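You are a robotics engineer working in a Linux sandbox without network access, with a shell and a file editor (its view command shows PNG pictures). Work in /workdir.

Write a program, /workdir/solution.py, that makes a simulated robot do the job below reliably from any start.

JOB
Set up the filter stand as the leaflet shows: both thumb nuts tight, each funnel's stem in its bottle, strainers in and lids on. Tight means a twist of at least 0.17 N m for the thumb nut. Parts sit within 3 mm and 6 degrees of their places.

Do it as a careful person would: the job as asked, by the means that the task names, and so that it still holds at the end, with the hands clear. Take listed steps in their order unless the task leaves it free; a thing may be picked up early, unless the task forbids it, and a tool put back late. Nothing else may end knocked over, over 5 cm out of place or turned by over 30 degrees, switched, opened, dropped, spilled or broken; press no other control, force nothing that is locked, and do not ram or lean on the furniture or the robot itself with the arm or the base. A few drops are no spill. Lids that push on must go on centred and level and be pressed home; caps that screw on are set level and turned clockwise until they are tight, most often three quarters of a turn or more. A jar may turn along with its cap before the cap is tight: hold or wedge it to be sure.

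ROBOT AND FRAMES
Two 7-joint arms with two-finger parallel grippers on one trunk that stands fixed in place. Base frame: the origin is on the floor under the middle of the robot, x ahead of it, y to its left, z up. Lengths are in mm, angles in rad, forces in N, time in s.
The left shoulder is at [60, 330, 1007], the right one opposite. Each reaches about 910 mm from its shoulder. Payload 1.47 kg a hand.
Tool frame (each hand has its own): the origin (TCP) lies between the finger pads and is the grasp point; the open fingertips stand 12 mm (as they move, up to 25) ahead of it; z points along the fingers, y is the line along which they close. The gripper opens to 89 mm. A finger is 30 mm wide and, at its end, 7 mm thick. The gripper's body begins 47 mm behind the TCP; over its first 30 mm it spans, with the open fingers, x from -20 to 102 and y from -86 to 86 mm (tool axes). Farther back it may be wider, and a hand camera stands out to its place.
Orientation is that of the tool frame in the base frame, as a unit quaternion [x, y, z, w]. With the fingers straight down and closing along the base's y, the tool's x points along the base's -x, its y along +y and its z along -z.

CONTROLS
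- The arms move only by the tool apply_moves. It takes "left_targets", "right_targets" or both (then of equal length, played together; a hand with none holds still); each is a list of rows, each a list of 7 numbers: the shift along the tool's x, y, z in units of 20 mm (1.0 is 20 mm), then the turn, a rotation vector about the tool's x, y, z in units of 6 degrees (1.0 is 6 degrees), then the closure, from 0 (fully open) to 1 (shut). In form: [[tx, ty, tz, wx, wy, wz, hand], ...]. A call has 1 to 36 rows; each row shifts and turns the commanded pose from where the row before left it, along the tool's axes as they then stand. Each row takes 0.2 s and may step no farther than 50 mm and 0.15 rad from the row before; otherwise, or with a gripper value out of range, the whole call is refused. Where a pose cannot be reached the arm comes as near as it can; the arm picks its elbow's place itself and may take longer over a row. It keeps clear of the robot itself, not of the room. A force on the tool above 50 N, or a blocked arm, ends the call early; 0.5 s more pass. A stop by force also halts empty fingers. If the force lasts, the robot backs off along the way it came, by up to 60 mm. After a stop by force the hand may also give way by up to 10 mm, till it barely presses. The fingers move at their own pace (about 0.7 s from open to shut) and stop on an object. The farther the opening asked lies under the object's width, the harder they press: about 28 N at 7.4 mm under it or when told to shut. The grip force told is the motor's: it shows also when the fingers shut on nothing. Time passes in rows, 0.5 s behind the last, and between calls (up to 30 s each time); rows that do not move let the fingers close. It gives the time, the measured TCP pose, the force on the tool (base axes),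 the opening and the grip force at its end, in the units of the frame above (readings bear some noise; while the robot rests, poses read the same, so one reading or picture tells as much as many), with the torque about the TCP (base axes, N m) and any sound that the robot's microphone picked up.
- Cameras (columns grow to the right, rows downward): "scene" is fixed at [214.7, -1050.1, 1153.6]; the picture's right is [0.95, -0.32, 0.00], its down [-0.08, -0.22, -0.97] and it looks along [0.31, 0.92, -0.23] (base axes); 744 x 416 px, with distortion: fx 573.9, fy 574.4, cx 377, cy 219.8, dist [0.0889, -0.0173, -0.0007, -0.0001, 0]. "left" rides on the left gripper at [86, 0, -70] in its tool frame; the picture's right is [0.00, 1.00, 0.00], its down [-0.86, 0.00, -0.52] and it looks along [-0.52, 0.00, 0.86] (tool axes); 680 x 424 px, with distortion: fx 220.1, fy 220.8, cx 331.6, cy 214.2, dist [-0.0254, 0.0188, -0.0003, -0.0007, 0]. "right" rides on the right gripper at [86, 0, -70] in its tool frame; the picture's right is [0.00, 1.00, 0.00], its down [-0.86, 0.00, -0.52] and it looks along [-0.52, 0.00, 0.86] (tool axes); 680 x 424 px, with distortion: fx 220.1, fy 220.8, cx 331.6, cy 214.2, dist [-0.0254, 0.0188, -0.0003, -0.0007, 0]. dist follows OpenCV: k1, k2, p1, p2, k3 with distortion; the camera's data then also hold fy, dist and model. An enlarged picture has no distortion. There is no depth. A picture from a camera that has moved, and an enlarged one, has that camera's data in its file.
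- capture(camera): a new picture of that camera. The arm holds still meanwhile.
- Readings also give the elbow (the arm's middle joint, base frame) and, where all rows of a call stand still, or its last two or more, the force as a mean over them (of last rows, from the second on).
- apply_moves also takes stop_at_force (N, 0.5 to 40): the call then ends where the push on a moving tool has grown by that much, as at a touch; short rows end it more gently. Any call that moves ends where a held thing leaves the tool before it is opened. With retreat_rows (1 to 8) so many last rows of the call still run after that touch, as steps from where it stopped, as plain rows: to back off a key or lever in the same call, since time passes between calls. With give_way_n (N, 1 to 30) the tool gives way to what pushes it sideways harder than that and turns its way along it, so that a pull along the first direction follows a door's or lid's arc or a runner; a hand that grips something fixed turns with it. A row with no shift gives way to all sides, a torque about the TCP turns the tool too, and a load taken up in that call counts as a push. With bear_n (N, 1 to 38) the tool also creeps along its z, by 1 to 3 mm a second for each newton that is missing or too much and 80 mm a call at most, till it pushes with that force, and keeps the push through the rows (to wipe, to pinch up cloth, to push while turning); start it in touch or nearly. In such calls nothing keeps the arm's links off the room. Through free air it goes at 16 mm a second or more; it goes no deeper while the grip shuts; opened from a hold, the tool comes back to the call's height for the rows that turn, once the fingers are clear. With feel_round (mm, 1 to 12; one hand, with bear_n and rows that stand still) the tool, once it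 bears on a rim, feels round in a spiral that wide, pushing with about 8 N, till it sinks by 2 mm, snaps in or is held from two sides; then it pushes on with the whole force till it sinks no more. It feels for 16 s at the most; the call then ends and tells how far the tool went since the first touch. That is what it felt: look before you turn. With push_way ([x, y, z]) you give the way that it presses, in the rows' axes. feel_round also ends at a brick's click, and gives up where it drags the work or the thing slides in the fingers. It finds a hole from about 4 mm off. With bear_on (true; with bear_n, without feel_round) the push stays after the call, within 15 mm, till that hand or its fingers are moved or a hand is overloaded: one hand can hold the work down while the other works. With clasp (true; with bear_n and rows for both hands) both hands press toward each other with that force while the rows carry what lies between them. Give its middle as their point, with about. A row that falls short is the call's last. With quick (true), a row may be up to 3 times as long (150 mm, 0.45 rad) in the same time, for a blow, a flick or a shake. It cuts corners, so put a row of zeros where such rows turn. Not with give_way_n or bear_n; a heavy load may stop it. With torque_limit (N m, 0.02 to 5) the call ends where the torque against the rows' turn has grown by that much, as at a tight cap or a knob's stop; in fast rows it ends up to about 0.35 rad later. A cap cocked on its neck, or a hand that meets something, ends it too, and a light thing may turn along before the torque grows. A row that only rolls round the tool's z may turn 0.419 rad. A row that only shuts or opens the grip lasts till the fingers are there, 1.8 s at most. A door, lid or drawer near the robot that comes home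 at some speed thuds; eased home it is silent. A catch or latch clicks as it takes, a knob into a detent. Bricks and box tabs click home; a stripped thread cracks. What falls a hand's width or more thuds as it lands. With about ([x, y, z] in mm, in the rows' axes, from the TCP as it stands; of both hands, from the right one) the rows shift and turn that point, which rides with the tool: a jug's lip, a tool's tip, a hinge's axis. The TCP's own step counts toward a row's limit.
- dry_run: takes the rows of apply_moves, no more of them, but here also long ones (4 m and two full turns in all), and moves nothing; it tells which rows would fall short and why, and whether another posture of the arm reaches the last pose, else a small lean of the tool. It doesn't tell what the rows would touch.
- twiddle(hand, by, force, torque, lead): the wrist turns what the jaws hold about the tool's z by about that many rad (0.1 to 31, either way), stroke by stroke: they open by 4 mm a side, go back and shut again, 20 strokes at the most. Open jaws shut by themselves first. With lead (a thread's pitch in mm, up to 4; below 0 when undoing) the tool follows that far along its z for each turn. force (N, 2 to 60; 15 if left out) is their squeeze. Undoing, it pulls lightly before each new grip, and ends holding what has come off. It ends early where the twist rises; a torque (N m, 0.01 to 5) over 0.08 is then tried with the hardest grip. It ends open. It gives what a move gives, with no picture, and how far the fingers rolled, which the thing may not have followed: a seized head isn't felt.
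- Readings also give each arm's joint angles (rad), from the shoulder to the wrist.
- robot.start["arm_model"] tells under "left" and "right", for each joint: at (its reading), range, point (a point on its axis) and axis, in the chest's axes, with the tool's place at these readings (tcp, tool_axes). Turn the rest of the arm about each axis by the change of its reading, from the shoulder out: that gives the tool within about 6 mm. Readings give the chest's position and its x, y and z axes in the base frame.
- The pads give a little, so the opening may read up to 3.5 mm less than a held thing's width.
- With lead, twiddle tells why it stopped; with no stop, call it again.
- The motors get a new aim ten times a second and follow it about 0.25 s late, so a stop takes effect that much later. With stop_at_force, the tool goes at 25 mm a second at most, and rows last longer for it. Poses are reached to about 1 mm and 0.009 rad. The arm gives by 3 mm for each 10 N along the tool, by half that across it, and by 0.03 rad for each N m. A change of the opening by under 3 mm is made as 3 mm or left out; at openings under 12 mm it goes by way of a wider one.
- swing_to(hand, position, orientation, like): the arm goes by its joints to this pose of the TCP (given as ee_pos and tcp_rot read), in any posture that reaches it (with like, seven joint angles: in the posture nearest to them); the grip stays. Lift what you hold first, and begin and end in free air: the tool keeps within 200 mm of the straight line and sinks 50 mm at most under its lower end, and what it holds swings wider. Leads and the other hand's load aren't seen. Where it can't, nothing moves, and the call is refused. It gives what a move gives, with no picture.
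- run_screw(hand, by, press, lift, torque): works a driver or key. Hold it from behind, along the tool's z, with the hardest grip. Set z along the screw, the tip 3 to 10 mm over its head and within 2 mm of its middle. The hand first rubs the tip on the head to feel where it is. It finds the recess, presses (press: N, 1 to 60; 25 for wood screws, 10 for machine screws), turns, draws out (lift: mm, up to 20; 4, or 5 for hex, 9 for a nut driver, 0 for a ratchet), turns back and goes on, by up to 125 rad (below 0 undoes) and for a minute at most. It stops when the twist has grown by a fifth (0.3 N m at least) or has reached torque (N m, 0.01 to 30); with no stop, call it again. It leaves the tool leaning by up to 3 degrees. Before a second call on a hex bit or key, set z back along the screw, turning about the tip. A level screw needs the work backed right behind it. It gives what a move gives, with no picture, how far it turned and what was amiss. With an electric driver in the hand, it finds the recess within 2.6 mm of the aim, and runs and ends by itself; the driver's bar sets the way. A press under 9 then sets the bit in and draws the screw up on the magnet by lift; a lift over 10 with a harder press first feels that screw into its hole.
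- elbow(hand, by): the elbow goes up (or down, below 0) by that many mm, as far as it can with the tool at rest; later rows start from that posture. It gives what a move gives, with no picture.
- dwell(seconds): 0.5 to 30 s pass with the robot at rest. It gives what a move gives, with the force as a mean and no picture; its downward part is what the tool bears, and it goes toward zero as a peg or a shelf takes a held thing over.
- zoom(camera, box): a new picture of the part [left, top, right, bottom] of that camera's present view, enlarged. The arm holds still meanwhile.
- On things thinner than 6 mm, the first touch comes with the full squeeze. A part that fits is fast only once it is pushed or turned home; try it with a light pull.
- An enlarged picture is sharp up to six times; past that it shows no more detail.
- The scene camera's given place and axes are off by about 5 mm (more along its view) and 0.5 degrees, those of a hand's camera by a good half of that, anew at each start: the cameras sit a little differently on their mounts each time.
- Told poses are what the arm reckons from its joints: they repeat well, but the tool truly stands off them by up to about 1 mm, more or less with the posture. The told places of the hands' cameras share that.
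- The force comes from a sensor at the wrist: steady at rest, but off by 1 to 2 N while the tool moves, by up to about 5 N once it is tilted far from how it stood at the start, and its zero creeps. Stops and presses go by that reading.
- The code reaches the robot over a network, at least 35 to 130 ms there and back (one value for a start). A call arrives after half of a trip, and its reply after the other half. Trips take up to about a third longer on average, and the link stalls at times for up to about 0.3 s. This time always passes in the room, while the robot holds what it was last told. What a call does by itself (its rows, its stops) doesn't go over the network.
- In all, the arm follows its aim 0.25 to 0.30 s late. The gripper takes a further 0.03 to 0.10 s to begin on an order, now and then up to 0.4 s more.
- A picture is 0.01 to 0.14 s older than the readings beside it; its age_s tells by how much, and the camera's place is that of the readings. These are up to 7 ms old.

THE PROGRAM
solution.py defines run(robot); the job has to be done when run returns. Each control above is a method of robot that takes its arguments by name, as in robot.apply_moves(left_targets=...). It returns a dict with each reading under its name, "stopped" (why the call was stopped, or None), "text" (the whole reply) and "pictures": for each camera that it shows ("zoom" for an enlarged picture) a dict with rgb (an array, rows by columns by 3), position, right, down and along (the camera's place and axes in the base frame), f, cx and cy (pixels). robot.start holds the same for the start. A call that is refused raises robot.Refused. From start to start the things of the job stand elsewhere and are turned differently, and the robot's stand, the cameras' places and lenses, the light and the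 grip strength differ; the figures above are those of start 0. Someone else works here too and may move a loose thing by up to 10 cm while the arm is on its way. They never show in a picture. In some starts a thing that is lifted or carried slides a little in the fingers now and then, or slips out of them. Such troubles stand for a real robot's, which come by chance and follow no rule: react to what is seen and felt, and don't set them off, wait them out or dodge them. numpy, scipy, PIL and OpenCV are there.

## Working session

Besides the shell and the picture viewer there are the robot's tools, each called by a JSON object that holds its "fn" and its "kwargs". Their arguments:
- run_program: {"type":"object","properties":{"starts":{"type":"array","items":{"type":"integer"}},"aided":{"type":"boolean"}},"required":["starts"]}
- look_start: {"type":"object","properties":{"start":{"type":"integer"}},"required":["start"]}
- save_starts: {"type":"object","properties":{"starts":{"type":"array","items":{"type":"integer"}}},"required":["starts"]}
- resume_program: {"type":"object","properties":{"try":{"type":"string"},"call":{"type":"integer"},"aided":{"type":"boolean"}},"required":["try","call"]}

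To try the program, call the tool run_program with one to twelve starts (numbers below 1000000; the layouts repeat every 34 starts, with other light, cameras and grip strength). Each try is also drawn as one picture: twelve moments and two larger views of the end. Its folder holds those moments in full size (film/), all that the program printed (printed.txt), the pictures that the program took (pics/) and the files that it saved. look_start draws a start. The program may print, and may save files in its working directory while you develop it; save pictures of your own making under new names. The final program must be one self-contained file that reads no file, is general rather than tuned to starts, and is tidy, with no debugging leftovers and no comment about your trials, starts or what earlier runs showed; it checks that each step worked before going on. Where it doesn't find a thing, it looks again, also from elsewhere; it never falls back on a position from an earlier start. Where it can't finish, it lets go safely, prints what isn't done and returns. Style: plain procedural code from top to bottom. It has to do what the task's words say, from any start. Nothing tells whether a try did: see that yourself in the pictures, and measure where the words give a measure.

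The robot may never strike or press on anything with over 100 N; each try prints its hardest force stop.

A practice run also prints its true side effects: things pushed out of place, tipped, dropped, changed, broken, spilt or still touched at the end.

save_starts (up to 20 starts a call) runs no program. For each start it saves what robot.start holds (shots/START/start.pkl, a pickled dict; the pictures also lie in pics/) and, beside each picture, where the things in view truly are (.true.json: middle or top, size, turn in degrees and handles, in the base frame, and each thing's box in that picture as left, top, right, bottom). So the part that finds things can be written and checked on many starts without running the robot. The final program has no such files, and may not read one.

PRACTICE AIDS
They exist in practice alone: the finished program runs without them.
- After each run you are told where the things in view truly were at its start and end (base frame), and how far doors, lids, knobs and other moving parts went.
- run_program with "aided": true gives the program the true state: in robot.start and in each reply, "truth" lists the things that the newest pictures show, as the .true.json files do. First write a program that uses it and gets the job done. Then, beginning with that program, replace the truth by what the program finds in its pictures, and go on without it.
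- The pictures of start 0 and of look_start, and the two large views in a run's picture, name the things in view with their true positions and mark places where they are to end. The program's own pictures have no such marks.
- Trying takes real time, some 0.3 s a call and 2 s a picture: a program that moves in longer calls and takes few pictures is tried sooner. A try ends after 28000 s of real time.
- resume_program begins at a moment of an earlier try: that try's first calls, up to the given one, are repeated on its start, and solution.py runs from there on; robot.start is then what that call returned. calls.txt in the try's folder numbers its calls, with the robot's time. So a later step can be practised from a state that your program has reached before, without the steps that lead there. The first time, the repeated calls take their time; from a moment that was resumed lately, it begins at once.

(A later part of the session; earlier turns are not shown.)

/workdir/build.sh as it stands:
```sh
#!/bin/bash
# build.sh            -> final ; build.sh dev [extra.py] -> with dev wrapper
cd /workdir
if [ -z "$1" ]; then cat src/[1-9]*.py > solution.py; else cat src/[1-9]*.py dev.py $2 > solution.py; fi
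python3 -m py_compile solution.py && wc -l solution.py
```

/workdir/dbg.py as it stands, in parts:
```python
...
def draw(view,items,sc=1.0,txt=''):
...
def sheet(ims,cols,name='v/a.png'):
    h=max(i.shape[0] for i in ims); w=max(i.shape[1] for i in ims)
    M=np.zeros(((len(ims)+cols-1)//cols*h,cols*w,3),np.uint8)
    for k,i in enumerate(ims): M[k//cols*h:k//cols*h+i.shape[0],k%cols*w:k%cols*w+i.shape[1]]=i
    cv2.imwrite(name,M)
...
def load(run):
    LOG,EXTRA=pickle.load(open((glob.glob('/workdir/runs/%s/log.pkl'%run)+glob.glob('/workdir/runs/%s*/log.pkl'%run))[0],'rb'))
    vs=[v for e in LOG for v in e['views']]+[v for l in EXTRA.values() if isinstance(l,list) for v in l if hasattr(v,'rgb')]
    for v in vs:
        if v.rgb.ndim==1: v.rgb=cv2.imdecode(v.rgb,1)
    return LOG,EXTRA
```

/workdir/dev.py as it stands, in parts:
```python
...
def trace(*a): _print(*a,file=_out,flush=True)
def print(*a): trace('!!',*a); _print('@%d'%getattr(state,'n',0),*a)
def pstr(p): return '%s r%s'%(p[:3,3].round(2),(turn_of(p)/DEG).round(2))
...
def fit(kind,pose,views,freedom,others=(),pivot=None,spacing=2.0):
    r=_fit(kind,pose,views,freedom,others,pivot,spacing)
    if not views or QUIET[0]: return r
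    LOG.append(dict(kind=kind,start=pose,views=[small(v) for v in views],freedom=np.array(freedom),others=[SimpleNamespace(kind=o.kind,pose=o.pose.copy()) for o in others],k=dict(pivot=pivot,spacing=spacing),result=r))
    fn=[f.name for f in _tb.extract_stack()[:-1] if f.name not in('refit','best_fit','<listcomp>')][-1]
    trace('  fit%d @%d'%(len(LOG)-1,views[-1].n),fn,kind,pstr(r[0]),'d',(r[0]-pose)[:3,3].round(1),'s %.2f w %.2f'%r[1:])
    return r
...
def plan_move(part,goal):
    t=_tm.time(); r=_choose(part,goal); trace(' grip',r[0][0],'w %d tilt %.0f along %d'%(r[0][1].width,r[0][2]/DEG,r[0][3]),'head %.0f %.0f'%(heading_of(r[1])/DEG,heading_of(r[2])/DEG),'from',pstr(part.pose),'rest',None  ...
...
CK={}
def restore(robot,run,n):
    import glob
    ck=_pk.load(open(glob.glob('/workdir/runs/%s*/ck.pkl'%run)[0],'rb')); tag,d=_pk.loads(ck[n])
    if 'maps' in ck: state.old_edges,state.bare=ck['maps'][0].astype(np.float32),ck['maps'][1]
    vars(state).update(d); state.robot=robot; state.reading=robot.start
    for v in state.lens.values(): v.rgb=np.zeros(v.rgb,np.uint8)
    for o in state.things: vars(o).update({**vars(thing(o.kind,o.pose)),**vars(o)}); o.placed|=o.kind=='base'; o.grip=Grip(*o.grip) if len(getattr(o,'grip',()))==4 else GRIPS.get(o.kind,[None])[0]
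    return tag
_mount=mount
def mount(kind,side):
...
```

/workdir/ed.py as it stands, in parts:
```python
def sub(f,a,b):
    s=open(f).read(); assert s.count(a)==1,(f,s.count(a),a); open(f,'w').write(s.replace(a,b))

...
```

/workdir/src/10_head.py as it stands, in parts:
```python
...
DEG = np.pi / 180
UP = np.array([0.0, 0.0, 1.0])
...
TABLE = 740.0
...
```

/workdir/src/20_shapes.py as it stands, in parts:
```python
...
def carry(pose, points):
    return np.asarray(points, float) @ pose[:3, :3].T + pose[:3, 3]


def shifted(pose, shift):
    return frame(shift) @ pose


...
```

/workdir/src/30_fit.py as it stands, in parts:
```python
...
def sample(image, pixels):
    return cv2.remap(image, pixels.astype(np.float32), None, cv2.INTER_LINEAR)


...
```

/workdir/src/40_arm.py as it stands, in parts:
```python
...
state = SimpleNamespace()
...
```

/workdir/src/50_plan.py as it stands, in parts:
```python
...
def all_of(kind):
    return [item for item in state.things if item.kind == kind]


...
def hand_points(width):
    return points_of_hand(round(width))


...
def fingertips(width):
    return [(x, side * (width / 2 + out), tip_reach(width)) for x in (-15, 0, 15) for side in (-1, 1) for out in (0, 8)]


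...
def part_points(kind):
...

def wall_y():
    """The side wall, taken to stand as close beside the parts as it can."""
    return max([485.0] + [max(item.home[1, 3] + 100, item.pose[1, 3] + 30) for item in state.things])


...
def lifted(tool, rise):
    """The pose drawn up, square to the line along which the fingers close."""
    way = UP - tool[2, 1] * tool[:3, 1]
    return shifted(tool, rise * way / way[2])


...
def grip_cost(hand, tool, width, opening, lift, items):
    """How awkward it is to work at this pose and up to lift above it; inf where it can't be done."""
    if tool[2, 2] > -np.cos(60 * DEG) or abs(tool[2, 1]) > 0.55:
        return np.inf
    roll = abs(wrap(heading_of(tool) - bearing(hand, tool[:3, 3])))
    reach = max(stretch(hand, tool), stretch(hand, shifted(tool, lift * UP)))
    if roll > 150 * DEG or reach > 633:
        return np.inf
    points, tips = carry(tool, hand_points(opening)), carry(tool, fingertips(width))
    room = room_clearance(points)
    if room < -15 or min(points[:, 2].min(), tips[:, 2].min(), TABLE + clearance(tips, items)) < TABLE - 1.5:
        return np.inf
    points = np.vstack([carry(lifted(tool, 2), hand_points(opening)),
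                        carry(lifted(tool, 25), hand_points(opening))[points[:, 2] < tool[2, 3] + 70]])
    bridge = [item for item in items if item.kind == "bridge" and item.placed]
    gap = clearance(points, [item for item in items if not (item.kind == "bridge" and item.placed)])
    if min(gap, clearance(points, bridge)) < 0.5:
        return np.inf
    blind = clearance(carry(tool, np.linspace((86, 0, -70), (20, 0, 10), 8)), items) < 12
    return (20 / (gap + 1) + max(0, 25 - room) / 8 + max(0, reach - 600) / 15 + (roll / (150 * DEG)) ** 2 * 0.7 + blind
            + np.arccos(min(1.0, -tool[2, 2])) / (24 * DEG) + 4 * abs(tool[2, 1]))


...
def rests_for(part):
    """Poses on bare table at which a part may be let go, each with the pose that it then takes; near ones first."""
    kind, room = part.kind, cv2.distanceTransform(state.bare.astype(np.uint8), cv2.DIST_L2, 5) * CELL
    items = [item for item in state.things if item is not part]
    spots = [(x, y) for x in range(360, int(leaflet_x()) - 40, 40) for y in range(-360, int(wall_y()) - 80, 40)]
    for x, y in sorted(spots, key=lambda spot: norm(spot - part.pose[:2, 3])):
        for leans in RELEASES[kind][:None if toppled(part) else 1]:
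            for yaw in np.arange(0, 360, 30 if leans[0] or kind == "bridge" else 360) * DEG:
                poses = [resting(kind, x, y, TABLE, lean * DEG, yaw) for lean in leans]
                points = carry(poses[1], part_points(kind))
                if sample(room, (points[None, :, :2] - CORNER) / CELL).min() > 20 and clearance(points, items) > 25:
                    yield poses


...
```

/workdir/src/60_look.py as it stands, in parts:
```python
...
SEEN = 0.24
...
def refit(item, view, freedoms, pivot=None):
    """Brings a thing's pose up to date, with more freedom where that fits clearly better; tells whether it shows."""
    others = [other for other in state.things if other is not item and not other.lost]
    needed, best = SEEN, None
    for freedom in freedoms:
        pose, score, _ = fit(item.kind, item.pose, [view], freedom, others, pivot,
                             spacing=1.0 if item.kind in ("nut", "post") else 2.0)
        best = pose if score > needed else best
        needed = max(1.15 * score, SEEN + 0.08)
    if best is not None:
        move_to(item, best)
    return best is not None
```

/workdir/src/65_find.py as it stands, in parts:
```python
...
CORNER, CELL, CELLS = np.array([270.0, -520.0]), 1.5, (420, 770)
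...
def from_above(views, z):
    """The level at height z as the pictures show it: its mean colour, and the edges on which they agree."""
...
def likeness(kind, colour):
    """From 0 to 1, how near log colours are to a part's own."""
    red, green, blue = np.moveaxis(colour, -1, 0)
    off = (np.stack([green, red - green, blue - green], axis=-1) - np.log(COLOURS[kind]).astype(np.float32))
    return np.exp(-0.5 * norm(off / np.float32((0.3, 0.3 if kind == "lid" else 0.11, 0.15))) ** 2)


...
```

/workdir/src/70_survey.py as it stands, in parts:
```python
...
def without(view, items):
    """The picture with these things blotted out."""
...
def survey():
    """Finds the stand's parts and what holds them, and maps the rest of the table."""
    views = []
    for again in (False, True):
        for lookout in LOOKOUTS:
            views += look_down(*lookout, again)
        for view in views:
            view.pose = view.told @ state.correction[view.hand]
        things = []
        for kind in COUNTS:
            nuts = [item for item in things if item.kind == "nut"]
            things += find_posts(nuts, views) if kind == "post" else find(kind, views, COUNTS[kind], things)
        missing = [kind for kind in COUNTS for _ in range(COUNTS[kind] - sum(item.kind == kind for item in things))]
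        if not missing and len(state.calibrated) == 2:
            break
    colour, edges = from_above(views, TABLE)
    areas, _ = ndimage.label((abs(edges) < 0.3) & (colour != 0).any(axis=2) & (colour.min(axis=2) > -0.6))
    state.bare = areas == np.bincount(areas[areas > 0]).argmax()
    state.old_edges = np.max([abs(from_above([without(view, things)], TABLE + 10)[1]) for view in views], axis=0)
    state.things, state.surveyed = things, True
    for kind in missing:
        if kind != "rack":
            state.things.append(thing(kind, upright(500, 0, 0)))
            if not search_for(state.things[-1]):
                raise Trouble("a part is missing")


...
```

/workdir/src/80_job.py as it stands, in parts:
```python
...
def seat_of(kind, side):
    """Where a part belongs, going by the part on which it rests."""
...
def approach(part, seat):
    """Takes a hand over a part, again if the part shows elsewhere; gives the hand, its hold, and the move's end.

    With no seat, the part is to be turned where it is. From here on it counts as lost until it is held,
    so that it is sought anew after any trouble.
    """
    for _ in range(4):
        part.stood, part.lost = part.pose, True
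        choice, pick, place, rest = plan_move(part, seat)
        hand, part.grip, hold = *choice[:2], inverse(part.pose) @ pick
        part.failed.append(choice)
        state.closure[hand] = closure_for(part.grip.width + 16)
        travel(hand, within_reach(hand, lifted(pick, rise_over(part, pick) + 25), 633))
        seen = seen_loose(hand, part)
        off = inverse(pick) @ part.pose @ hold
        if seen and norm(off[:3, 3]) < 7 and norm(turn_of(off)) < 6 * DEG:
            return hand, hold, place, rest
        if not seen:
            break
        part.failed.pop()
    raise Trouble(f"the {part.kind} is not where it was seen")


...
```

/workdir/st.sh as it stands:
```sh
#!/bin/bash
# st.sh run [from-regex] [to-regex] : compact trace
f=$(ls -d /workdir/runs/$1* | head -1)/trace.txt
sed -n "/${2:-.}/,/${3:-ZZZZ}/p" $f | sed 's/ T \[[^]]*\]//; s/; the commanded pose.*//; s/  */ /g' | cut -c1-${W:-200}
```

View /workdir/v/a.png

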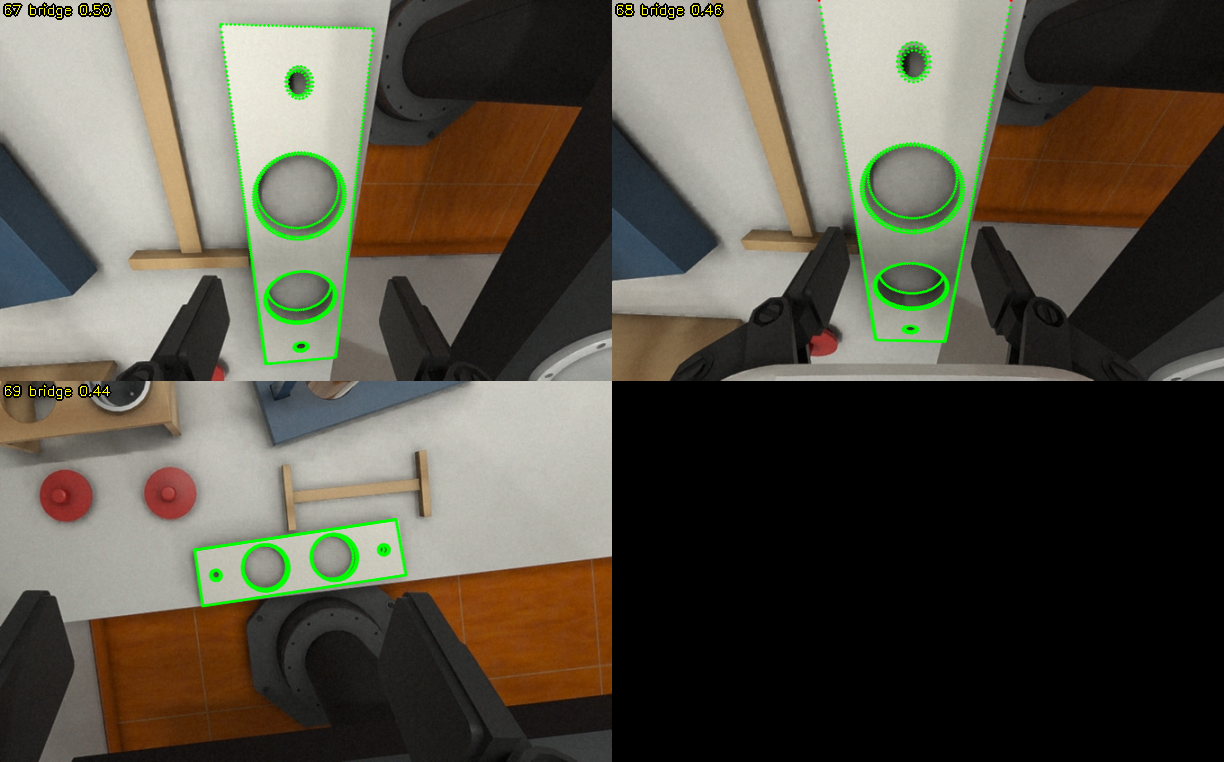

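```bash
cd /workdir && sed -i 's/| cut -c1-${W:-200}/| cut -c1-${W:-200} | head -${N:-45}/' st.sh && cat lib.py && cat > t41.py <<'E'
from lib import *
import sys
ims=[]
for run in sys.argv[1:]:
    LOG,EX=load(run); views=EX['survey'][:16]
    colour,_=from_above(views,TABLE+10)
    wood=likeness('rack',colour)
    im=np.clip(np.exp(colour)*170,0,255).astype(np.uint8)
    m=cv2.morphologyEx((wood>0.35).astype(np.uint8),cv2.MORPH_OPEN,np.ones((3,3)))>0
    im[m]=(255,0,255)
    ims.append(np.ascontiguousarray(im.transpose(1,0,2)[::-1,::-1][40:,60:700]))
LOG,_=load(sys.argv[1])
for i in (158,160): ims.append(cv2.resize(draw(LOG[i]['views'][-1],[],1.0,str(i)),ims[0].shape[1::-1]))
sheet(ims,2)
E
python3 t41.py 037_start142 037_start143 034_start137 034_start138
```

```text
import glob
for _f in sorted(glob.glob('/workdir/src/[1-9]*.py'))+['/workdir/dbg.py']: exec(compile(open(_f).read(),_f,'exec'))
```

View /workdir/v/a.png

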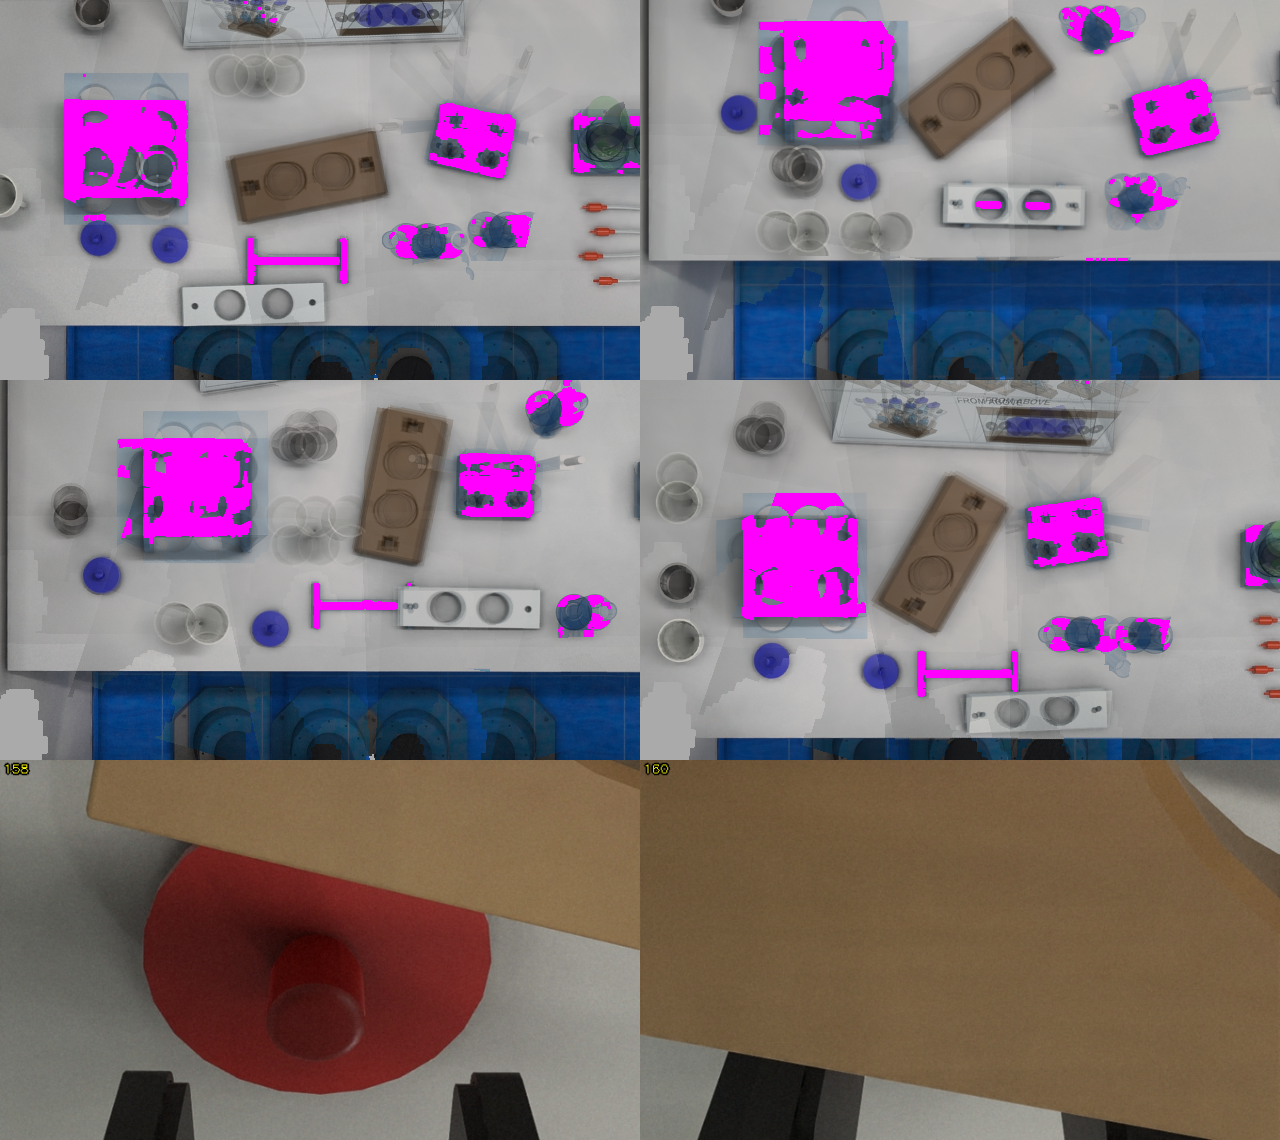

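```bash
cd /workdir && python3 - <<'E'
import glob,re,collections,numpy as np
D=collections.defaultdict(list)
for f in glob.glob('runs/0[23][0-9]_*/trace.txt'):
    if int(f[5:8])<26: continue
    last={}
    for l in open(f):
        m=re.match(r'\s+fit(\d+) @(\d+) (\w+) (\w+) .* d \[(.*)\] s (\S+) w (\S+)',l)
        if m and m.group(3) in('seen_loose','look_in_hand','look_at_seat','look_back'):
            k=(m.group(2),m.group(3),m.group(4)); s,w=float(m.group(6)),float(m.group(7))
            if k not in last or s>last[k][0]: last[k]=(s,w,f[5:-10],m.group(1))
    for k,v in last.items():
        if v[0]>0.24: D[k[1:]].append(v)
for k in sorted(D):
    v=sorted(D[k],key=lambda x:x[1]); print(k,len(v),'med %.2f'%np.median([x[1] for x in v]),[(x[0],x[1],x[2][2:],x[3]) for x in v[:3] if x[1]<0.17])
E
```

```text
('look_at_seat', 'base') 99 med 0.51 [(0.34, 0.15, '0_start28', '59')]
('look_at_seat', 'bridge') 50 med 0.54 []
('look_at_seat', 'funnel') 46 med 0.36 []
('look_at_seat', 'post') 65 med 0.14 [(0.37, 0.08, '6_start65', '83'), (0.51, 0.11, '7_start143', '81'), (0.34, 0.11, '7_start140', '76')]
('look_at_seat', 'strainer') 44 med 0.40 []
('look_back', 'bottle') 40 med 0.54 []
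('look_back', 'bridge') 131 med 0.48 []
('look_back', 'funnel') 41 med 0.45 []
('look_back', 'lid') 44 med 0.50 []
('look_back', 'nut') 24 med 0.41 []
('look_back', 'post') 40 med 0.35 []
('look_back', 'strainer') 44 med 0.52 []
('look_in_hand', 'bottle') 43 med 0.44 []
('look_in_hand', 'bridge') 23 med 0.49 []
('look_in_hand', 'funnel') 50 med 0.41 []
('look_in_hand', 'lid') 44 med 0.44 []
('look_in_hand', 'nut') 42 med 0.42 []
('look_in_hand', 'post') 56 med 0.41 []
('look_in_hand', 'strainer') 46 med 0.47 []
('seen_loose', 'bottle') 95 med 0.51 []
('seen_loose', 'bridge') 45 med 0.53 []
('seen_loose', 'funnel') 96 med 0.45 []
('seen_loose', 'lid') 87 med 0.47 [(0.26, 0.08, '1_start28', '167'), (0.33, 0.09, '7_start142', '161')]
('seen_loose', 'nut') 91 med 0.39 []
('seen_loose', 'post') 82 med 0.45 []
('seen_loose', 'strainer') 111 med 0.50 []
```

```bash
cd /workdir && grep -h "^ grip.* w 58" runs/0*/trace.txt | awk '{print $6,$8}' | sort | uniq -c; python3 - <<'E'
from ed import sub,cut
sub('src/60_look.py','''        pose, score, _ = fit(item.kind, item.pose, [view], freedom, others, pivot,
                             spacing=1.0 if item.kind in ("nut", "post") else 2.0)
        best = pose if score > needed else best
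''','''        pose, score, wary = fit(item.kind, item.pose, [view], freedom, others, pivot,
                                spacing=1.0 if item.kind in ("nut", "post") else 2.0)
        best = pose if score > needed and (item.placed or wary > SEEN / 2) else best
''')
sub('src/70_survey.py','''    state.old_edges = np.max([abs(from_above([without(view, things)], TABLE + 10)[1]) for view in views], axis=0)
''','''    views = [without(view, things) for view in views]
    state.old_edges = np.max([abs(from_above([view], TABLE + 10)[1]) for view in views], axis=0)
    wood = likeness("rack", from_above(views, TABLE + 10)[0]) > 0.35
    state.bridge_rest = ndimage.binary_dilation(ndimage.binary_opening(wood), iterations=3).astype(np.uint8)
''')
sub('src/50_plan.py','''    points = np.vstack([carry(lifted(tool, 2), hand_points(opening)),''','''    on_rest = (on_plan(state.bridge_rest, points) * (points[:, 2] < TABLE + 15)).any() and tips[:, 2].min() < TABLE + 10
    points = np.vstack([carry(lifted(tool, 2), hand_points(opening)),''')
sub('src/50_plan.py','''(roll / (150 * DEG)) ** 2 * 0.7 + blind
            + np.arccos(min(1.0, -tool[2, 2])) / (24 * DEG) + 4 * abs(tool[2, 1]))''','''(roll / (150 * DEG)) ** 2 * 0.7 + blind
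            + np.arccos(min(1.0, -tool[2, 2])) / (24 * DEG) + 4 * abs(tool[2, 1]) + 8 * on_rest)''')
sub('src/50_plan.py','''sample(room, (points[None, :, :2] - CORNER) / CELL).min() > 20''','''on_plan(room, points).min() > 20''')
sub('src/50_plan.py','''def wall_y():''','''def on_plan(plan, points):
    """What a plan of the table holds under the points."""
    return sample(plan, (points[None, :, :2] - CORNER) / CELL)[0]


def wall_y():''')
sub('src/80_job.py','''        part.stood, part.lost = part.pose, True
''','''        sunk = TABLE - carry(part.pose, part_points(part.kind))[:, 2].min()
        part.pose = shifted(part.pose, max(0, sunk - 0.5) * UP)
        part.stood, part.lost = part.pose, True
''')
sub('dev.py',"    vars(state).update(d);","    state.bridge_rest=np.zeros(CELLS[::-1],np.uint8); vars(state).update(d);")
E
cat > t42.py <<'E'
from lib import *
import sys,pickle,glob
src=open('dev.py').read(); exec(src[src.index('def restore'):src.index('_mount=mount')].replace('_pk','pickle'))
ims=[]
for run in sys.argv[1:]:
    LOG,EX=load(run); views=EX['survey'][:16]
    ck=pickle.load(open(glob.glob('runs/%s*/ck.pkl'%run)[0],'rb'))
    tags={n:pickle.loads(ck[n])[0] for n in ck if n!='maps'}
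    restore(SimpleNamespace(start={}),run,min(tags)); things=state.things
    vs=[without(v,things) for v in views]
    wood = likeness("rack", from_above(vs, TABLE + 10)[0]) > 0.35
    m=ndimage.binary_dilation(ndimage.binary_opening(wood), iterations=3).astype(np.uint8)
    restore(SimpleNamespace(start={}),run,[n for n in tags if tags[n][:2]==('mount','bridge')][0]); state.bridge_rest=m
    part=all_of('bridge')[0]; r=plan_move(part,seat_of('bridge',1)); print(run,r[0][0],r[0][2]/DEG,r[0][3],pstr(part.pose),r[3] is not None)
    im=np.clip(np.exp(from_above(views,TABLE+10)[0])*170,0,255).astype(np.uint8); im[m>0]=(255,0,255)
    for p in carry(r[1],fingertips(74)): cv2.circle(im,tuple(((p[:2]-CORNER)/CELL).astype(int).tolist()),2,(0,255,0),-1)
    ims.append(np.ascontiguousarray(im.transpose(1,0,2)[::-1,::-1][140:,200:620]))
sheet(ims,3)
E
python3 t42.py 037_start142 037_start143 037_start140 034_start137 034_start138 037_start141
```

```text
     13 0 0
      4 16 0
      1 40 0
      3 8 -40
      2 8 0
037_start142 left 0.0 40 [381.59 163.8  740.63] r[ 4.29  4.26 91.7 ] False
037_start143 left 16.0 0 [531.95 -16.41 747.85] r[-2.82 -2.68 88.79] False
037_start140 right 0.0 0 [437.93 -55.85 743.57] r[-1.28  1.44 91.25] False
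034_start137 right 8.0 0 [ 497.1  -159.31  745.08] r[  2.98   1.82 -91.01] False
034_start138 left 0.0 0 [346.32 -50.16 748.83] r[-10.82 -11.86  91.98] False
037_start141 left 0.0 0 [435.88  -5.61 749.24] r[-0.13 -0.37 98.71] False
```

View /workdir/v/a.png

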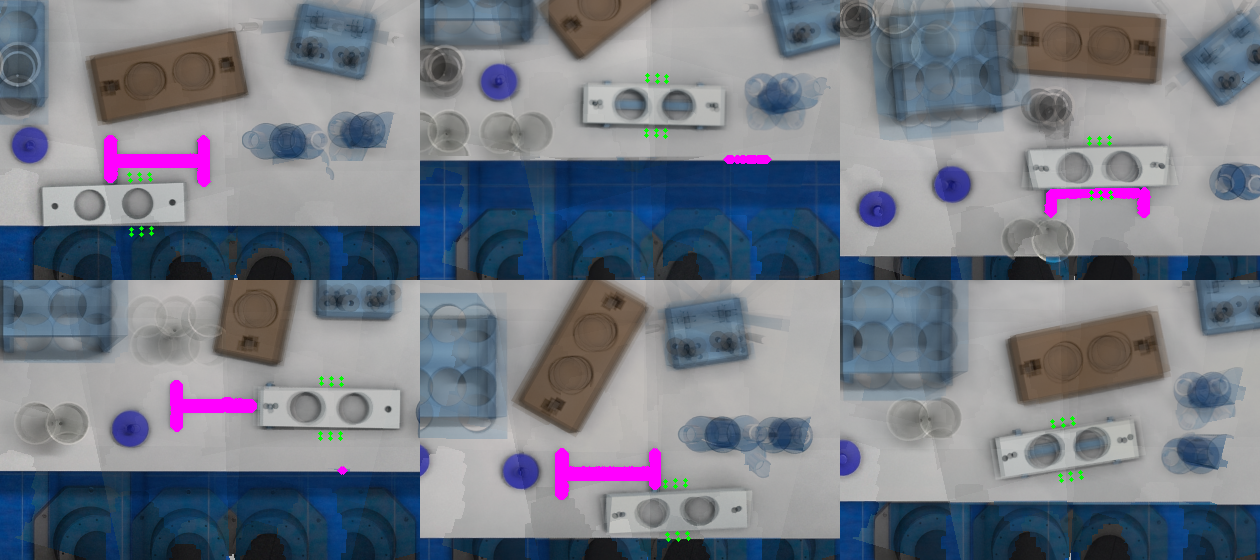

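```bash
cd /workdir && ./build.sh dev
```

```text
1782 solution.py
```

{"fn": "run_program", "kwargs": {"starts": [144,145,146,147,148,149]}}

```text
start 144: the program ran to its end; ended at 1043 s after 614 calls; force stops 0; side effects: none; picture: runs/038_start144/film.png
truly, at the start (base frame, mm): filter stand base middle [657.0, -46.0, 752.0], turned -85.0 degrees; funnel bridge middle [519.0, -34.0, 756.0], turned -71.0 degrees; square post middle [720.0, -236.0, 831.0], turned -123.0 degrees; catch bottle middle [533.0, -191.0, 786.0], turned 74.0 degrees; plastic funnel middle [703.0, 221.0, 791.0], turned -97.0 degrees; cone strainer middle [516.0, 264.0, 765.0], turned -105.0 degrees; strainer lid middle [491.0, 182.0, 754.0], turned 167.0 degrees; square post middle [687.0, -286.0, 831.0], turned -123.0 degrees; catch bottle middle [846.0, -363.0, 786.0], turned 129.0 degrees; plastic funnel middle [694.0, 141.0, 791.0], turned -97.0 degrees; cone strainer middle [761.0, 26.0, 765.0], turned 81.0 degrees; strainer lid middle [589.0, 368.0, 754.0], turned 124.0 degrees; thumb nut middle [681.0, -210.0, 772.0], turned -123.0 degrees; thumb nut middle [648.0, -260.0, 772.0], turned -123.0 degrees; funnel rack middle [659.0, 186.0, 779.0], turned -97.0 degrees; tube connector middle [470.0, -513.0, 746.0], turned 180.0 degrees
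truly, at the end (base frame, mm): filter stand base middle [657.0, -46.0, 752.0], turned -85.0 degrees; funnel bridge middle [657.0, -46.0, 899.0], turned -85.0 degrees; square post middle [664.0, -134.0, 831.0], turned -176.0 degrees; catch bottle middle [661.0, -82.0, 804.0], turned 4.0 degrees; plastic funnel middle [654.0, -10.0, 878.0], turned -151.0 degrees; cone strainer middle [660.0, -81.0, 904.0], turned -115.0 degrees; strainer lid middle [491.0, 182.0, 754.0], turned 167.0 degrees; square post middle [650.0, 42.0, 831.0], turned -88.0 degrees; catch bottle middle [655.0, -10.0, 804.0], turned 58.0 degrees; plastic funnel middle [660.0, -82.0, 878.0], turned -137.0 degrees; cone strainer middle [761.0, 26.0, 765.0], turned 81.0 degrees; strainer lid middle [589.0, 368.0, 754.0], turned 124.0 degrees; thumb nut middle [664.0, -134.0, 911.0], turned 19.0 degrees; thumb nut middle [650.0, 42.0, 911.0], turned -60.0 degrees; tube connector middle [470.0, -513.0, 746.0], turned 180.0 degrees; tube connector middle [507.0, -491.0, 746.0], turned 180.0 degrees
@523 With a strainer: no grip reaches the strainer and its place.
@531 found strainer [761.  25. 766.] lean 0
@558 With a strainer: no grip reaches the strainer and its place.
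@570 found strainer [761.  25. 767.] lean 0
@570 With a strainer: no grip reaches the strainer and its place.
@574 found strainer [761.  25. 766.] lean 0
@574 With a strainer: no grip reaches the strainer and its place.
@578 found strainer [761.  25. 766.] lean 0
@578 With a strainer: no grip reaches the strainer and its place.
@582 found strainer [761.  25. 766.] lean 0
@582 With a strainer: no grip reaches the strainer and its place.
@586 found strainer [761.  25. 766.] lean 0
@586 With a strainer: no grip reaches the strainer and its place.
@590 found strainer [761.  25. 766.] lean 0
@590 With a strainer: no grip reaches the strainer and its place.
@594 found strainer [761.  25. 766.] lean 0
@594 With a strainer: no grip reaches the strainer and its place.
@598 found strainer [761.  25. 766.] lean 0
@598 With a strainer: no grip reaches the strainer and its place.
@602 found strainer [761.  25. 766.] lean 0
@602 With a strainer: no grip reaches the strainer and its place.
@606 found strainer [761.  25. 766.] lean 0
@606 With a strainer: no grip reaches the strainer and its place.
@610 found strainer [761.  25. 766.] lean 0
@610 With a strainer: no grip reaches the strainer and its place.
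@610 Stopped: a strainer could not be put in its place. Not done: strainer, lid, lid.

start 145: the program ran to its end; ended at 1106 s after 666 calls; force stops 0; side effects: none; picture: runs/038_start145/film.png
truly, at the start (base frame, mm): filter stand base middle [597.0, -3.0, 752.0], turned 111.0 degrees; funnel bridge middle [436.0, 42.0, 755.0], turned -101.0 degrees; square post middle [668.0, -254.0, 831.0], turned -105.0 degrees; catch bottle middle [533.0, -273.0, 786.0], turned -171.0 degrees; plastic funnel middle [772.0, 138.0, 781.0], turned -170.0 degrees; cone strainer middle [437.0, 417.0, 765.0], turned 10.0 degrees; strainer lid middle [487.0, 258.0, 754.0], turned -89.0 degrees; square post middle [653.0, -312.0, 831.0], turned -105.0 degrees; catch bottle middle [448.0, -199.0, 786.0], turned -41.0 degrees; plastic funnel middle [741.0, 419.0, 781.0], turned -171.0 degrees; cone strainer middle [516.0, 399.0, 765.0], turned 172.0 degrees; strainer lid middle [379.0, 265.0, 754.0], turned -13.0 degrees; thumb nut middle [623.0, -241.0, 772.0], turned -105.0 degrees; thumb nut middle [607.0, -299.0, 772.0], turned -105.0 degrees; funnel rack middle [610.0, 250.0, 779.0], turned -90.0 degrees; bridge rest middle [449.0, -5.0, 745.0], turned -86.0 degrees
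truly, at the end (base frame, mm): filter stand base middle [597.0, -3.0, 752.0], turned 111.0 degrees; funnel bridge middle [597.0, -3.0, 899.0], turned -69.0 degrees; square post middle [628.0, -85.0, 831.0], turned -159.0 degrees; catch bottle middle [585.0, 32.0, 804.0], turned -90.0 degrees; plastic funnel middle [610.0, -37.0, 878.0], turned 135.0 degrees; cone strainer middle [585.0, 29.0, 904.0], turned 2.0 degrees; strainer lid middle [611.0, -37.0, 938.0], turned -128.0 degrees; square post middle [565.0, 80.0, 831.0], turned 19.0 degrees; catch bottle middle [611.0, -36.0, 804.0], turned -21.0 degrees; plastic funnel middle [584.0, 30.0, 878.0], turned 92.0 degrees; cone strainer middle [610.0, -37.0, 904.0], turned 161.0 degrees; strainer lid middle [585.0, 29.0, 938.0], turned -51.0 degrees; thumb nut middle [629.0, -85.0, 911.0], turned -67.0 degrees; thumb nut middle [565.0, 80.0, 911.0], turned -53.0 degrees; tube connector middle [420.0, -463.0, 746.0], turned 180.0 degrees; tube connector middle [457.0, -441.0, 746.0], turned 180.0 degrees
@662 The filter stand is set up.

start 146: the program ran to its end; ended at 1186 s after 745 calls; force stops 0; side effects: none; picture: runs/038_start146/film.png
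truly, at the start (base frame, mm): filter stand base middle [617.0, 200.0, 752.0], turned 176.0 degrees; funnel bridge middle [422.0, 21.0, 755.0], turned -83.0 degrees; square post middle [665.0, -75.0, 831.0], turned -52.0 degrees; catch bottle middle [703.0, 73.0, 786.0], turned -146.0 degrees; plastic funnel middle [783.0, 375.0, 781.0], turned 132.0 degrees; cone strainer middle [572.0, 534.0, 765.0], turned 134.0 degrees; strainer lid middle [457.0, 367.0, 754.0], turned 73.0 degrees; square post middle [702.0, -122.0, 831.0], turned -52.0 degrees; catch bottle middle [499.0, -169.0, 786.0], turned 8.0 degrees; plastic funnel middle [556.0, 64.0, 781.0], turned -27.0 degrees; cone strainer middle [567.0, 324.0, 803.0], turned -87.0 degrees; strainer lid middle [425.0, 278.0, 754.0], turned -98.0 degrees; thumb nut middle [628.0, -104.0, 772.0], turned -52.0 degrees; thumb nut middle [665.0, -151.0, 772.0], turned -52.0 degrees; funnel rack middle [605.0, 366.0, 779.0], turned -87.0 degrees; bridge rest middle [450.0, 100.0, 745.0], turned -90.0 degrees
truly, at the end (base frame, mm): filter stand base middle [617.0, 200.0, 752.0], turned 175.0 degrees; funnel bridge middle [617.0, 200.0, 899.0], turned -4.0 degrees; square post middle [704.0, 193.0, 831.0], turned -5.0 degrees; catch bottle middle [654.0, 198.0, 804.0], turned -105.0 degrees; plastic funnel middle [581.0, 203.0, 878.0], turned 129.0 degrees; cone strainer middle [581.0, 203.0, 904.0], turned 85.0 degrees; strainer lid middle [581.0, 202.0, 938.0], turned 8.0 degrees; square post middle [529.0, 207.0, 831.0], turned -7.0 degrees; catch bottle middle [582.0, 203.0, 804.0], turned 63.0 degrees; plastic funnel middle [653.0, 197.0, 878.0], turned 28.0 degrees; cone strainer middle [652.0, 197.0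, 904.0], turned -94.0 degrees; strainer lid middle [653.0, 197.0, 938.0], turned -41.0 degrees; thumb nut middle [704.0, 193.0, 911.0], turned 19.0 degrees; thumb nut middle [529.0, 207.0, 911.0], turned 19.0 degrees; tube connector middle [420.0, -363.0, 746.0], turned 180.0 degrees; amber feed bottle middle [625.0, -435.0, 795.0], turned -90.0 degrees
@741 The filter stand is set up.

start 147: the program ran to its end; ended at 1215 s after 734 calls; force stops 0; side effects: none; picture: runs/038_start147/film.png
truly, at the start (base frame, mm): filter stand base middle [574.0, -29.0, 752.0], turned -76.0 degrees; funnel bridge middle [434.0, -4.0, 756.0], turned -80.0 degrees; square post middle [683.0, -205.0, 831.0], turned -102.0 degrees; catch bottle middle [552.0, -230.0, 786.0], turned 1.0 degrees; plastic funnel middle [647.0, 284.0, 791.0], turned -88.0 degrees; cone strainer middle [542.0, 426.0, 765.0], turned 1.0 degrees; strainer lid middle [478.0, 331.0, 754.0], turned -169.0 degrees; square post middle [670.0, -264.0, 831.0], turned -102.0 degrees; catch bottle middle [434.0, -212.0, 786.0], turned 64.0 degrees; plastic funnel middle [715.0, 102.0, 781.0], turned -7.0 degrees; cone strainer middle [705.0, -29.0, 765.0], turned 169.0 degrees; strainer lid middle [415.0, 248.0, 754.0], turned 107.0 degrees; thumb nut middle [637.0, -196.0, 772.0], turned -102.0 degrees; thumb nut middle [624.0, -254.0, 772.0], turned -102.0 degrees; tube connector middle [420.0, -463.0, 746.0], turned 180.0 degrees; funnel rack middle [608.0, 243.0, 779.0], turned -88.0 degrees
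truly, at the end (base frame, mm): filter stand base middle [574.0, -29.0, 752.0], turned -76.0 degrees; funnel bridge middle [574.0, -29.0, 899.0], turned -75.0 degrees; square post middle [595.0, -114.0, 831.0], turned -166.0 degrees; catch bottle middle [584.0, -63.0, 804.0], turned 0.0 degrees; plastic funnel middle [564.0, 6.0, 878.0], turned -166.0 degrees; cone strainer middle [565.0, 6.0, 904.0], turned -46.0 degrees; strainer lid middle [565.0, 5.0, 938.0], turned 145.0 degrees; square post middle [552.0, 56.0, 831.0], turned 12.0 degrees; catch bottle middle [565.0, 6.0, 804.0], turned 152.0 degrees; plastic funnel middle [583.0, -66.0, 878.0], turned -28.0 degrees; cone strainer middle [583.0, -66.0, 904.0], turned 164.0 degrees; strainer lid middle [583.0, -65.0, 938.0], turned 46.0 degrees; thumb nut middle [595.0, -114.0, 911.0], turned -65.0 degrees; thumb nut middle [552.0, 56.0, 911.0], turned -55.0 degrees; tube connector middle [420.0, -463.0, 746.0], turned 180.0 degrees; tube connector middle [457.0, -441.0, 746.0], turned 180.0 degrees
@730 The filter stand is set up.

start 148: the program ran to its end; ended at 1198 s after 777 calls; force stops 0; side effects: none; picture: runs/038_start148/film.png
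truly, at the start (base frame, mm): filter stand base middle [714.0, -12.0, 752.0], turned -107.0 degrees; funnel bridge middle [508.0, -176.0, 746.0], turned -150.0 degrees; square post middle [736.0, -219.0, 831.0], turned -93.0 degrees; catch bottle middle [555.0, -406.0, 786.0], turned 131.0 degrees; plastic funnel middle [655.0, 386.0, 781.0], turned 35.0 degrees; cone strainer middle [611.0, 239.0, 803.0], turned -90.0 degrees; strainer lid middle [520.0, 269.0, 754.0], turned 166.0 degrees; square post middle [733.0, -279.0, 831.0], turned -93.0 degrees; catch bottle middle [683.0, -364.0, 786.0], turned 89.0 degrees; plastic funnel middle [691.0, 160.0, 791.0], turned -90.0 degrees; cone strainer middle [531.0, 374.0, 765.0], turned -179.0 degrees; strainer lid middle [468.0, 107.0, 754.0], turned -25.0 degrees; thumb nut middle [690.0, -217.0, 772.0], turned -93.0 degrees; thumb nut middle [686.0, -277.0, 772.0], turned -93.0 degrees; tube connector middle [470.0, -513.0, 746.0], turned 180.0 degrees; tube connector middle [507.0, -491.0, 746.0], turned 180.0 degrees
truly, at the end (base frame, mm): filter stand base middle [714.0, -12.0, 752.0], turned -108.0 degrees; funnel bridge middle [714.0, -12.0, 899.0], turned -107.0 degrees; square post middle [740.0, 71.0, 831.0], turned -18.0 degrees; catch bottle middle [704.0, -46.0, 804.0], turned -171.0 degrees; plastic funnel middle [703.0, -45.0, 878.0], turned -105.0 degrees; cone strainer middle [725.0, 22.0, 904.0], turned -78.0 degrees; strainer lid middle [704.0, -45.0, 938.0], turned 162.0 degrees; square post middle [687.0, -96.0, 831.0], turned -19.0 degrees; catch bottle middle [725.0, 22.0, 804.0], turned 102.0 degrees; plastic funnel middle [725.0, 22.0, 878.0], turned -47.0 degrees; cone strainer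 middle [703.0, -45.0, 904.0], turned 73.0 degrees; strainer lid middle [726.0, 22.0, 938.0], turned -60.0 degrees; thumb nut middle [740.0, 71.0, 911.0], turned -3.0 degrees; thumb nut middle [687.0, -96.0, 911.0], turned -42.0 degrees; tube connector middle [470.0, -513.0, 746.0], turned 180.0 degrees; tube connector middle [507.0, -491.0, 746.0], turned 180.0 degrees
@776 The filter stand is set up.

start 149: the program ran to its end; ended at 1256 s after 779 calls; force stops 0; side effects: none; picture: runs/038_start149/film.png
truly, at the start (base frame, mm): filter stand base middle [698.0, -39.0, 752.0], turned -102.0 degrees; funnel bridge middle [470.0, 4.0, 756.0], turned 98.0 degrees; square post middle [701.0, -208.0, 831.0], turned -91.0 degrees; catch bottle middle [460.0, -162.0, 786.0], turned -52.0 degrees; plastic funnel middle [747.0, 394.0, 781.0], turned -45.0 degrees; cone strainer middle [778.0, 217.0, 765.0], turned 90.0 degrees; strainer lid middle [464.0, 346.0, 754.0], turned -148.0 degrees; square post middle [699.0, -268.0, 831.0], turned -91.0 degrees; catch bottle middle [519.0, -334.0, 786.0], turned 180.0 degrees; plastic funnel middle [576.0, -46.0, 781.0], turned -126.0 degrees; cone strainer middle [618.0, 192.0, 803.0], turned -91.0 degrees; strainer lid middle [479.0, 185.0, 754.0], turned 72.0 degrees; thumb nut middle [654.0, -207.0, 772.0], turned -91.0 degrees; thumb nut middle [652.0, -267.0, 772.0], turned -91.0 degrees; bridge rest middle [500.0, 0.0, 745.0], turned -90.0 degrees; tube connector middle [507.0, -441.0, 746.0], turned 180.0 degrees
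truly, at the end (base frame, mm): filter stand base middle [698.0, -39.0, 752.0], turned -102.0 degrees; funnel bridge middle [698.0, -38.0, 899.0], turned -101.0 degrees; square post middle [716.0, 47.0, 831.0], turned -102.0 degrees; catch bottle middle [706.0, -4.0, 804.0], turned -4.0 degrees; plastic funnel middle [692.0, -74.0, 878.0], turned -177.0 degrees; cone strainer middle [693.0, -74.0, 904.0], turned 49.0 degrees; strainer lid middle [693.0, -74.0, 938.0], turned -145.0 degrees; square post middle [680.0, -125.0, 831.0], turned -14.0 degrees; catch bottle middle [691.0, -74.0, 804.0], turned -102.0 degrees; plastic funnel middle [705.0, -4.0, 878.0], turned -78.0 degrees; cone strainer middle [705.0, -5.0, 904.0], turned -117.0 degrees; strainer lid middle [706.0, -6.0, 938.0], turned 59.0 degrees; thumb nut middle [716.0, 47.0, 911.0], turned -89.0 degrees; thumb nut middle [680.0, -125.0, 911.0], turned -45.0 degrees; tube connector middle [470.0, -463.0, 746.0], turned 180.0 degrees; tube connector middle [507.0, -441.0, 746.0], turned 180.0 degrees
@778 The filter stand is set up.
```

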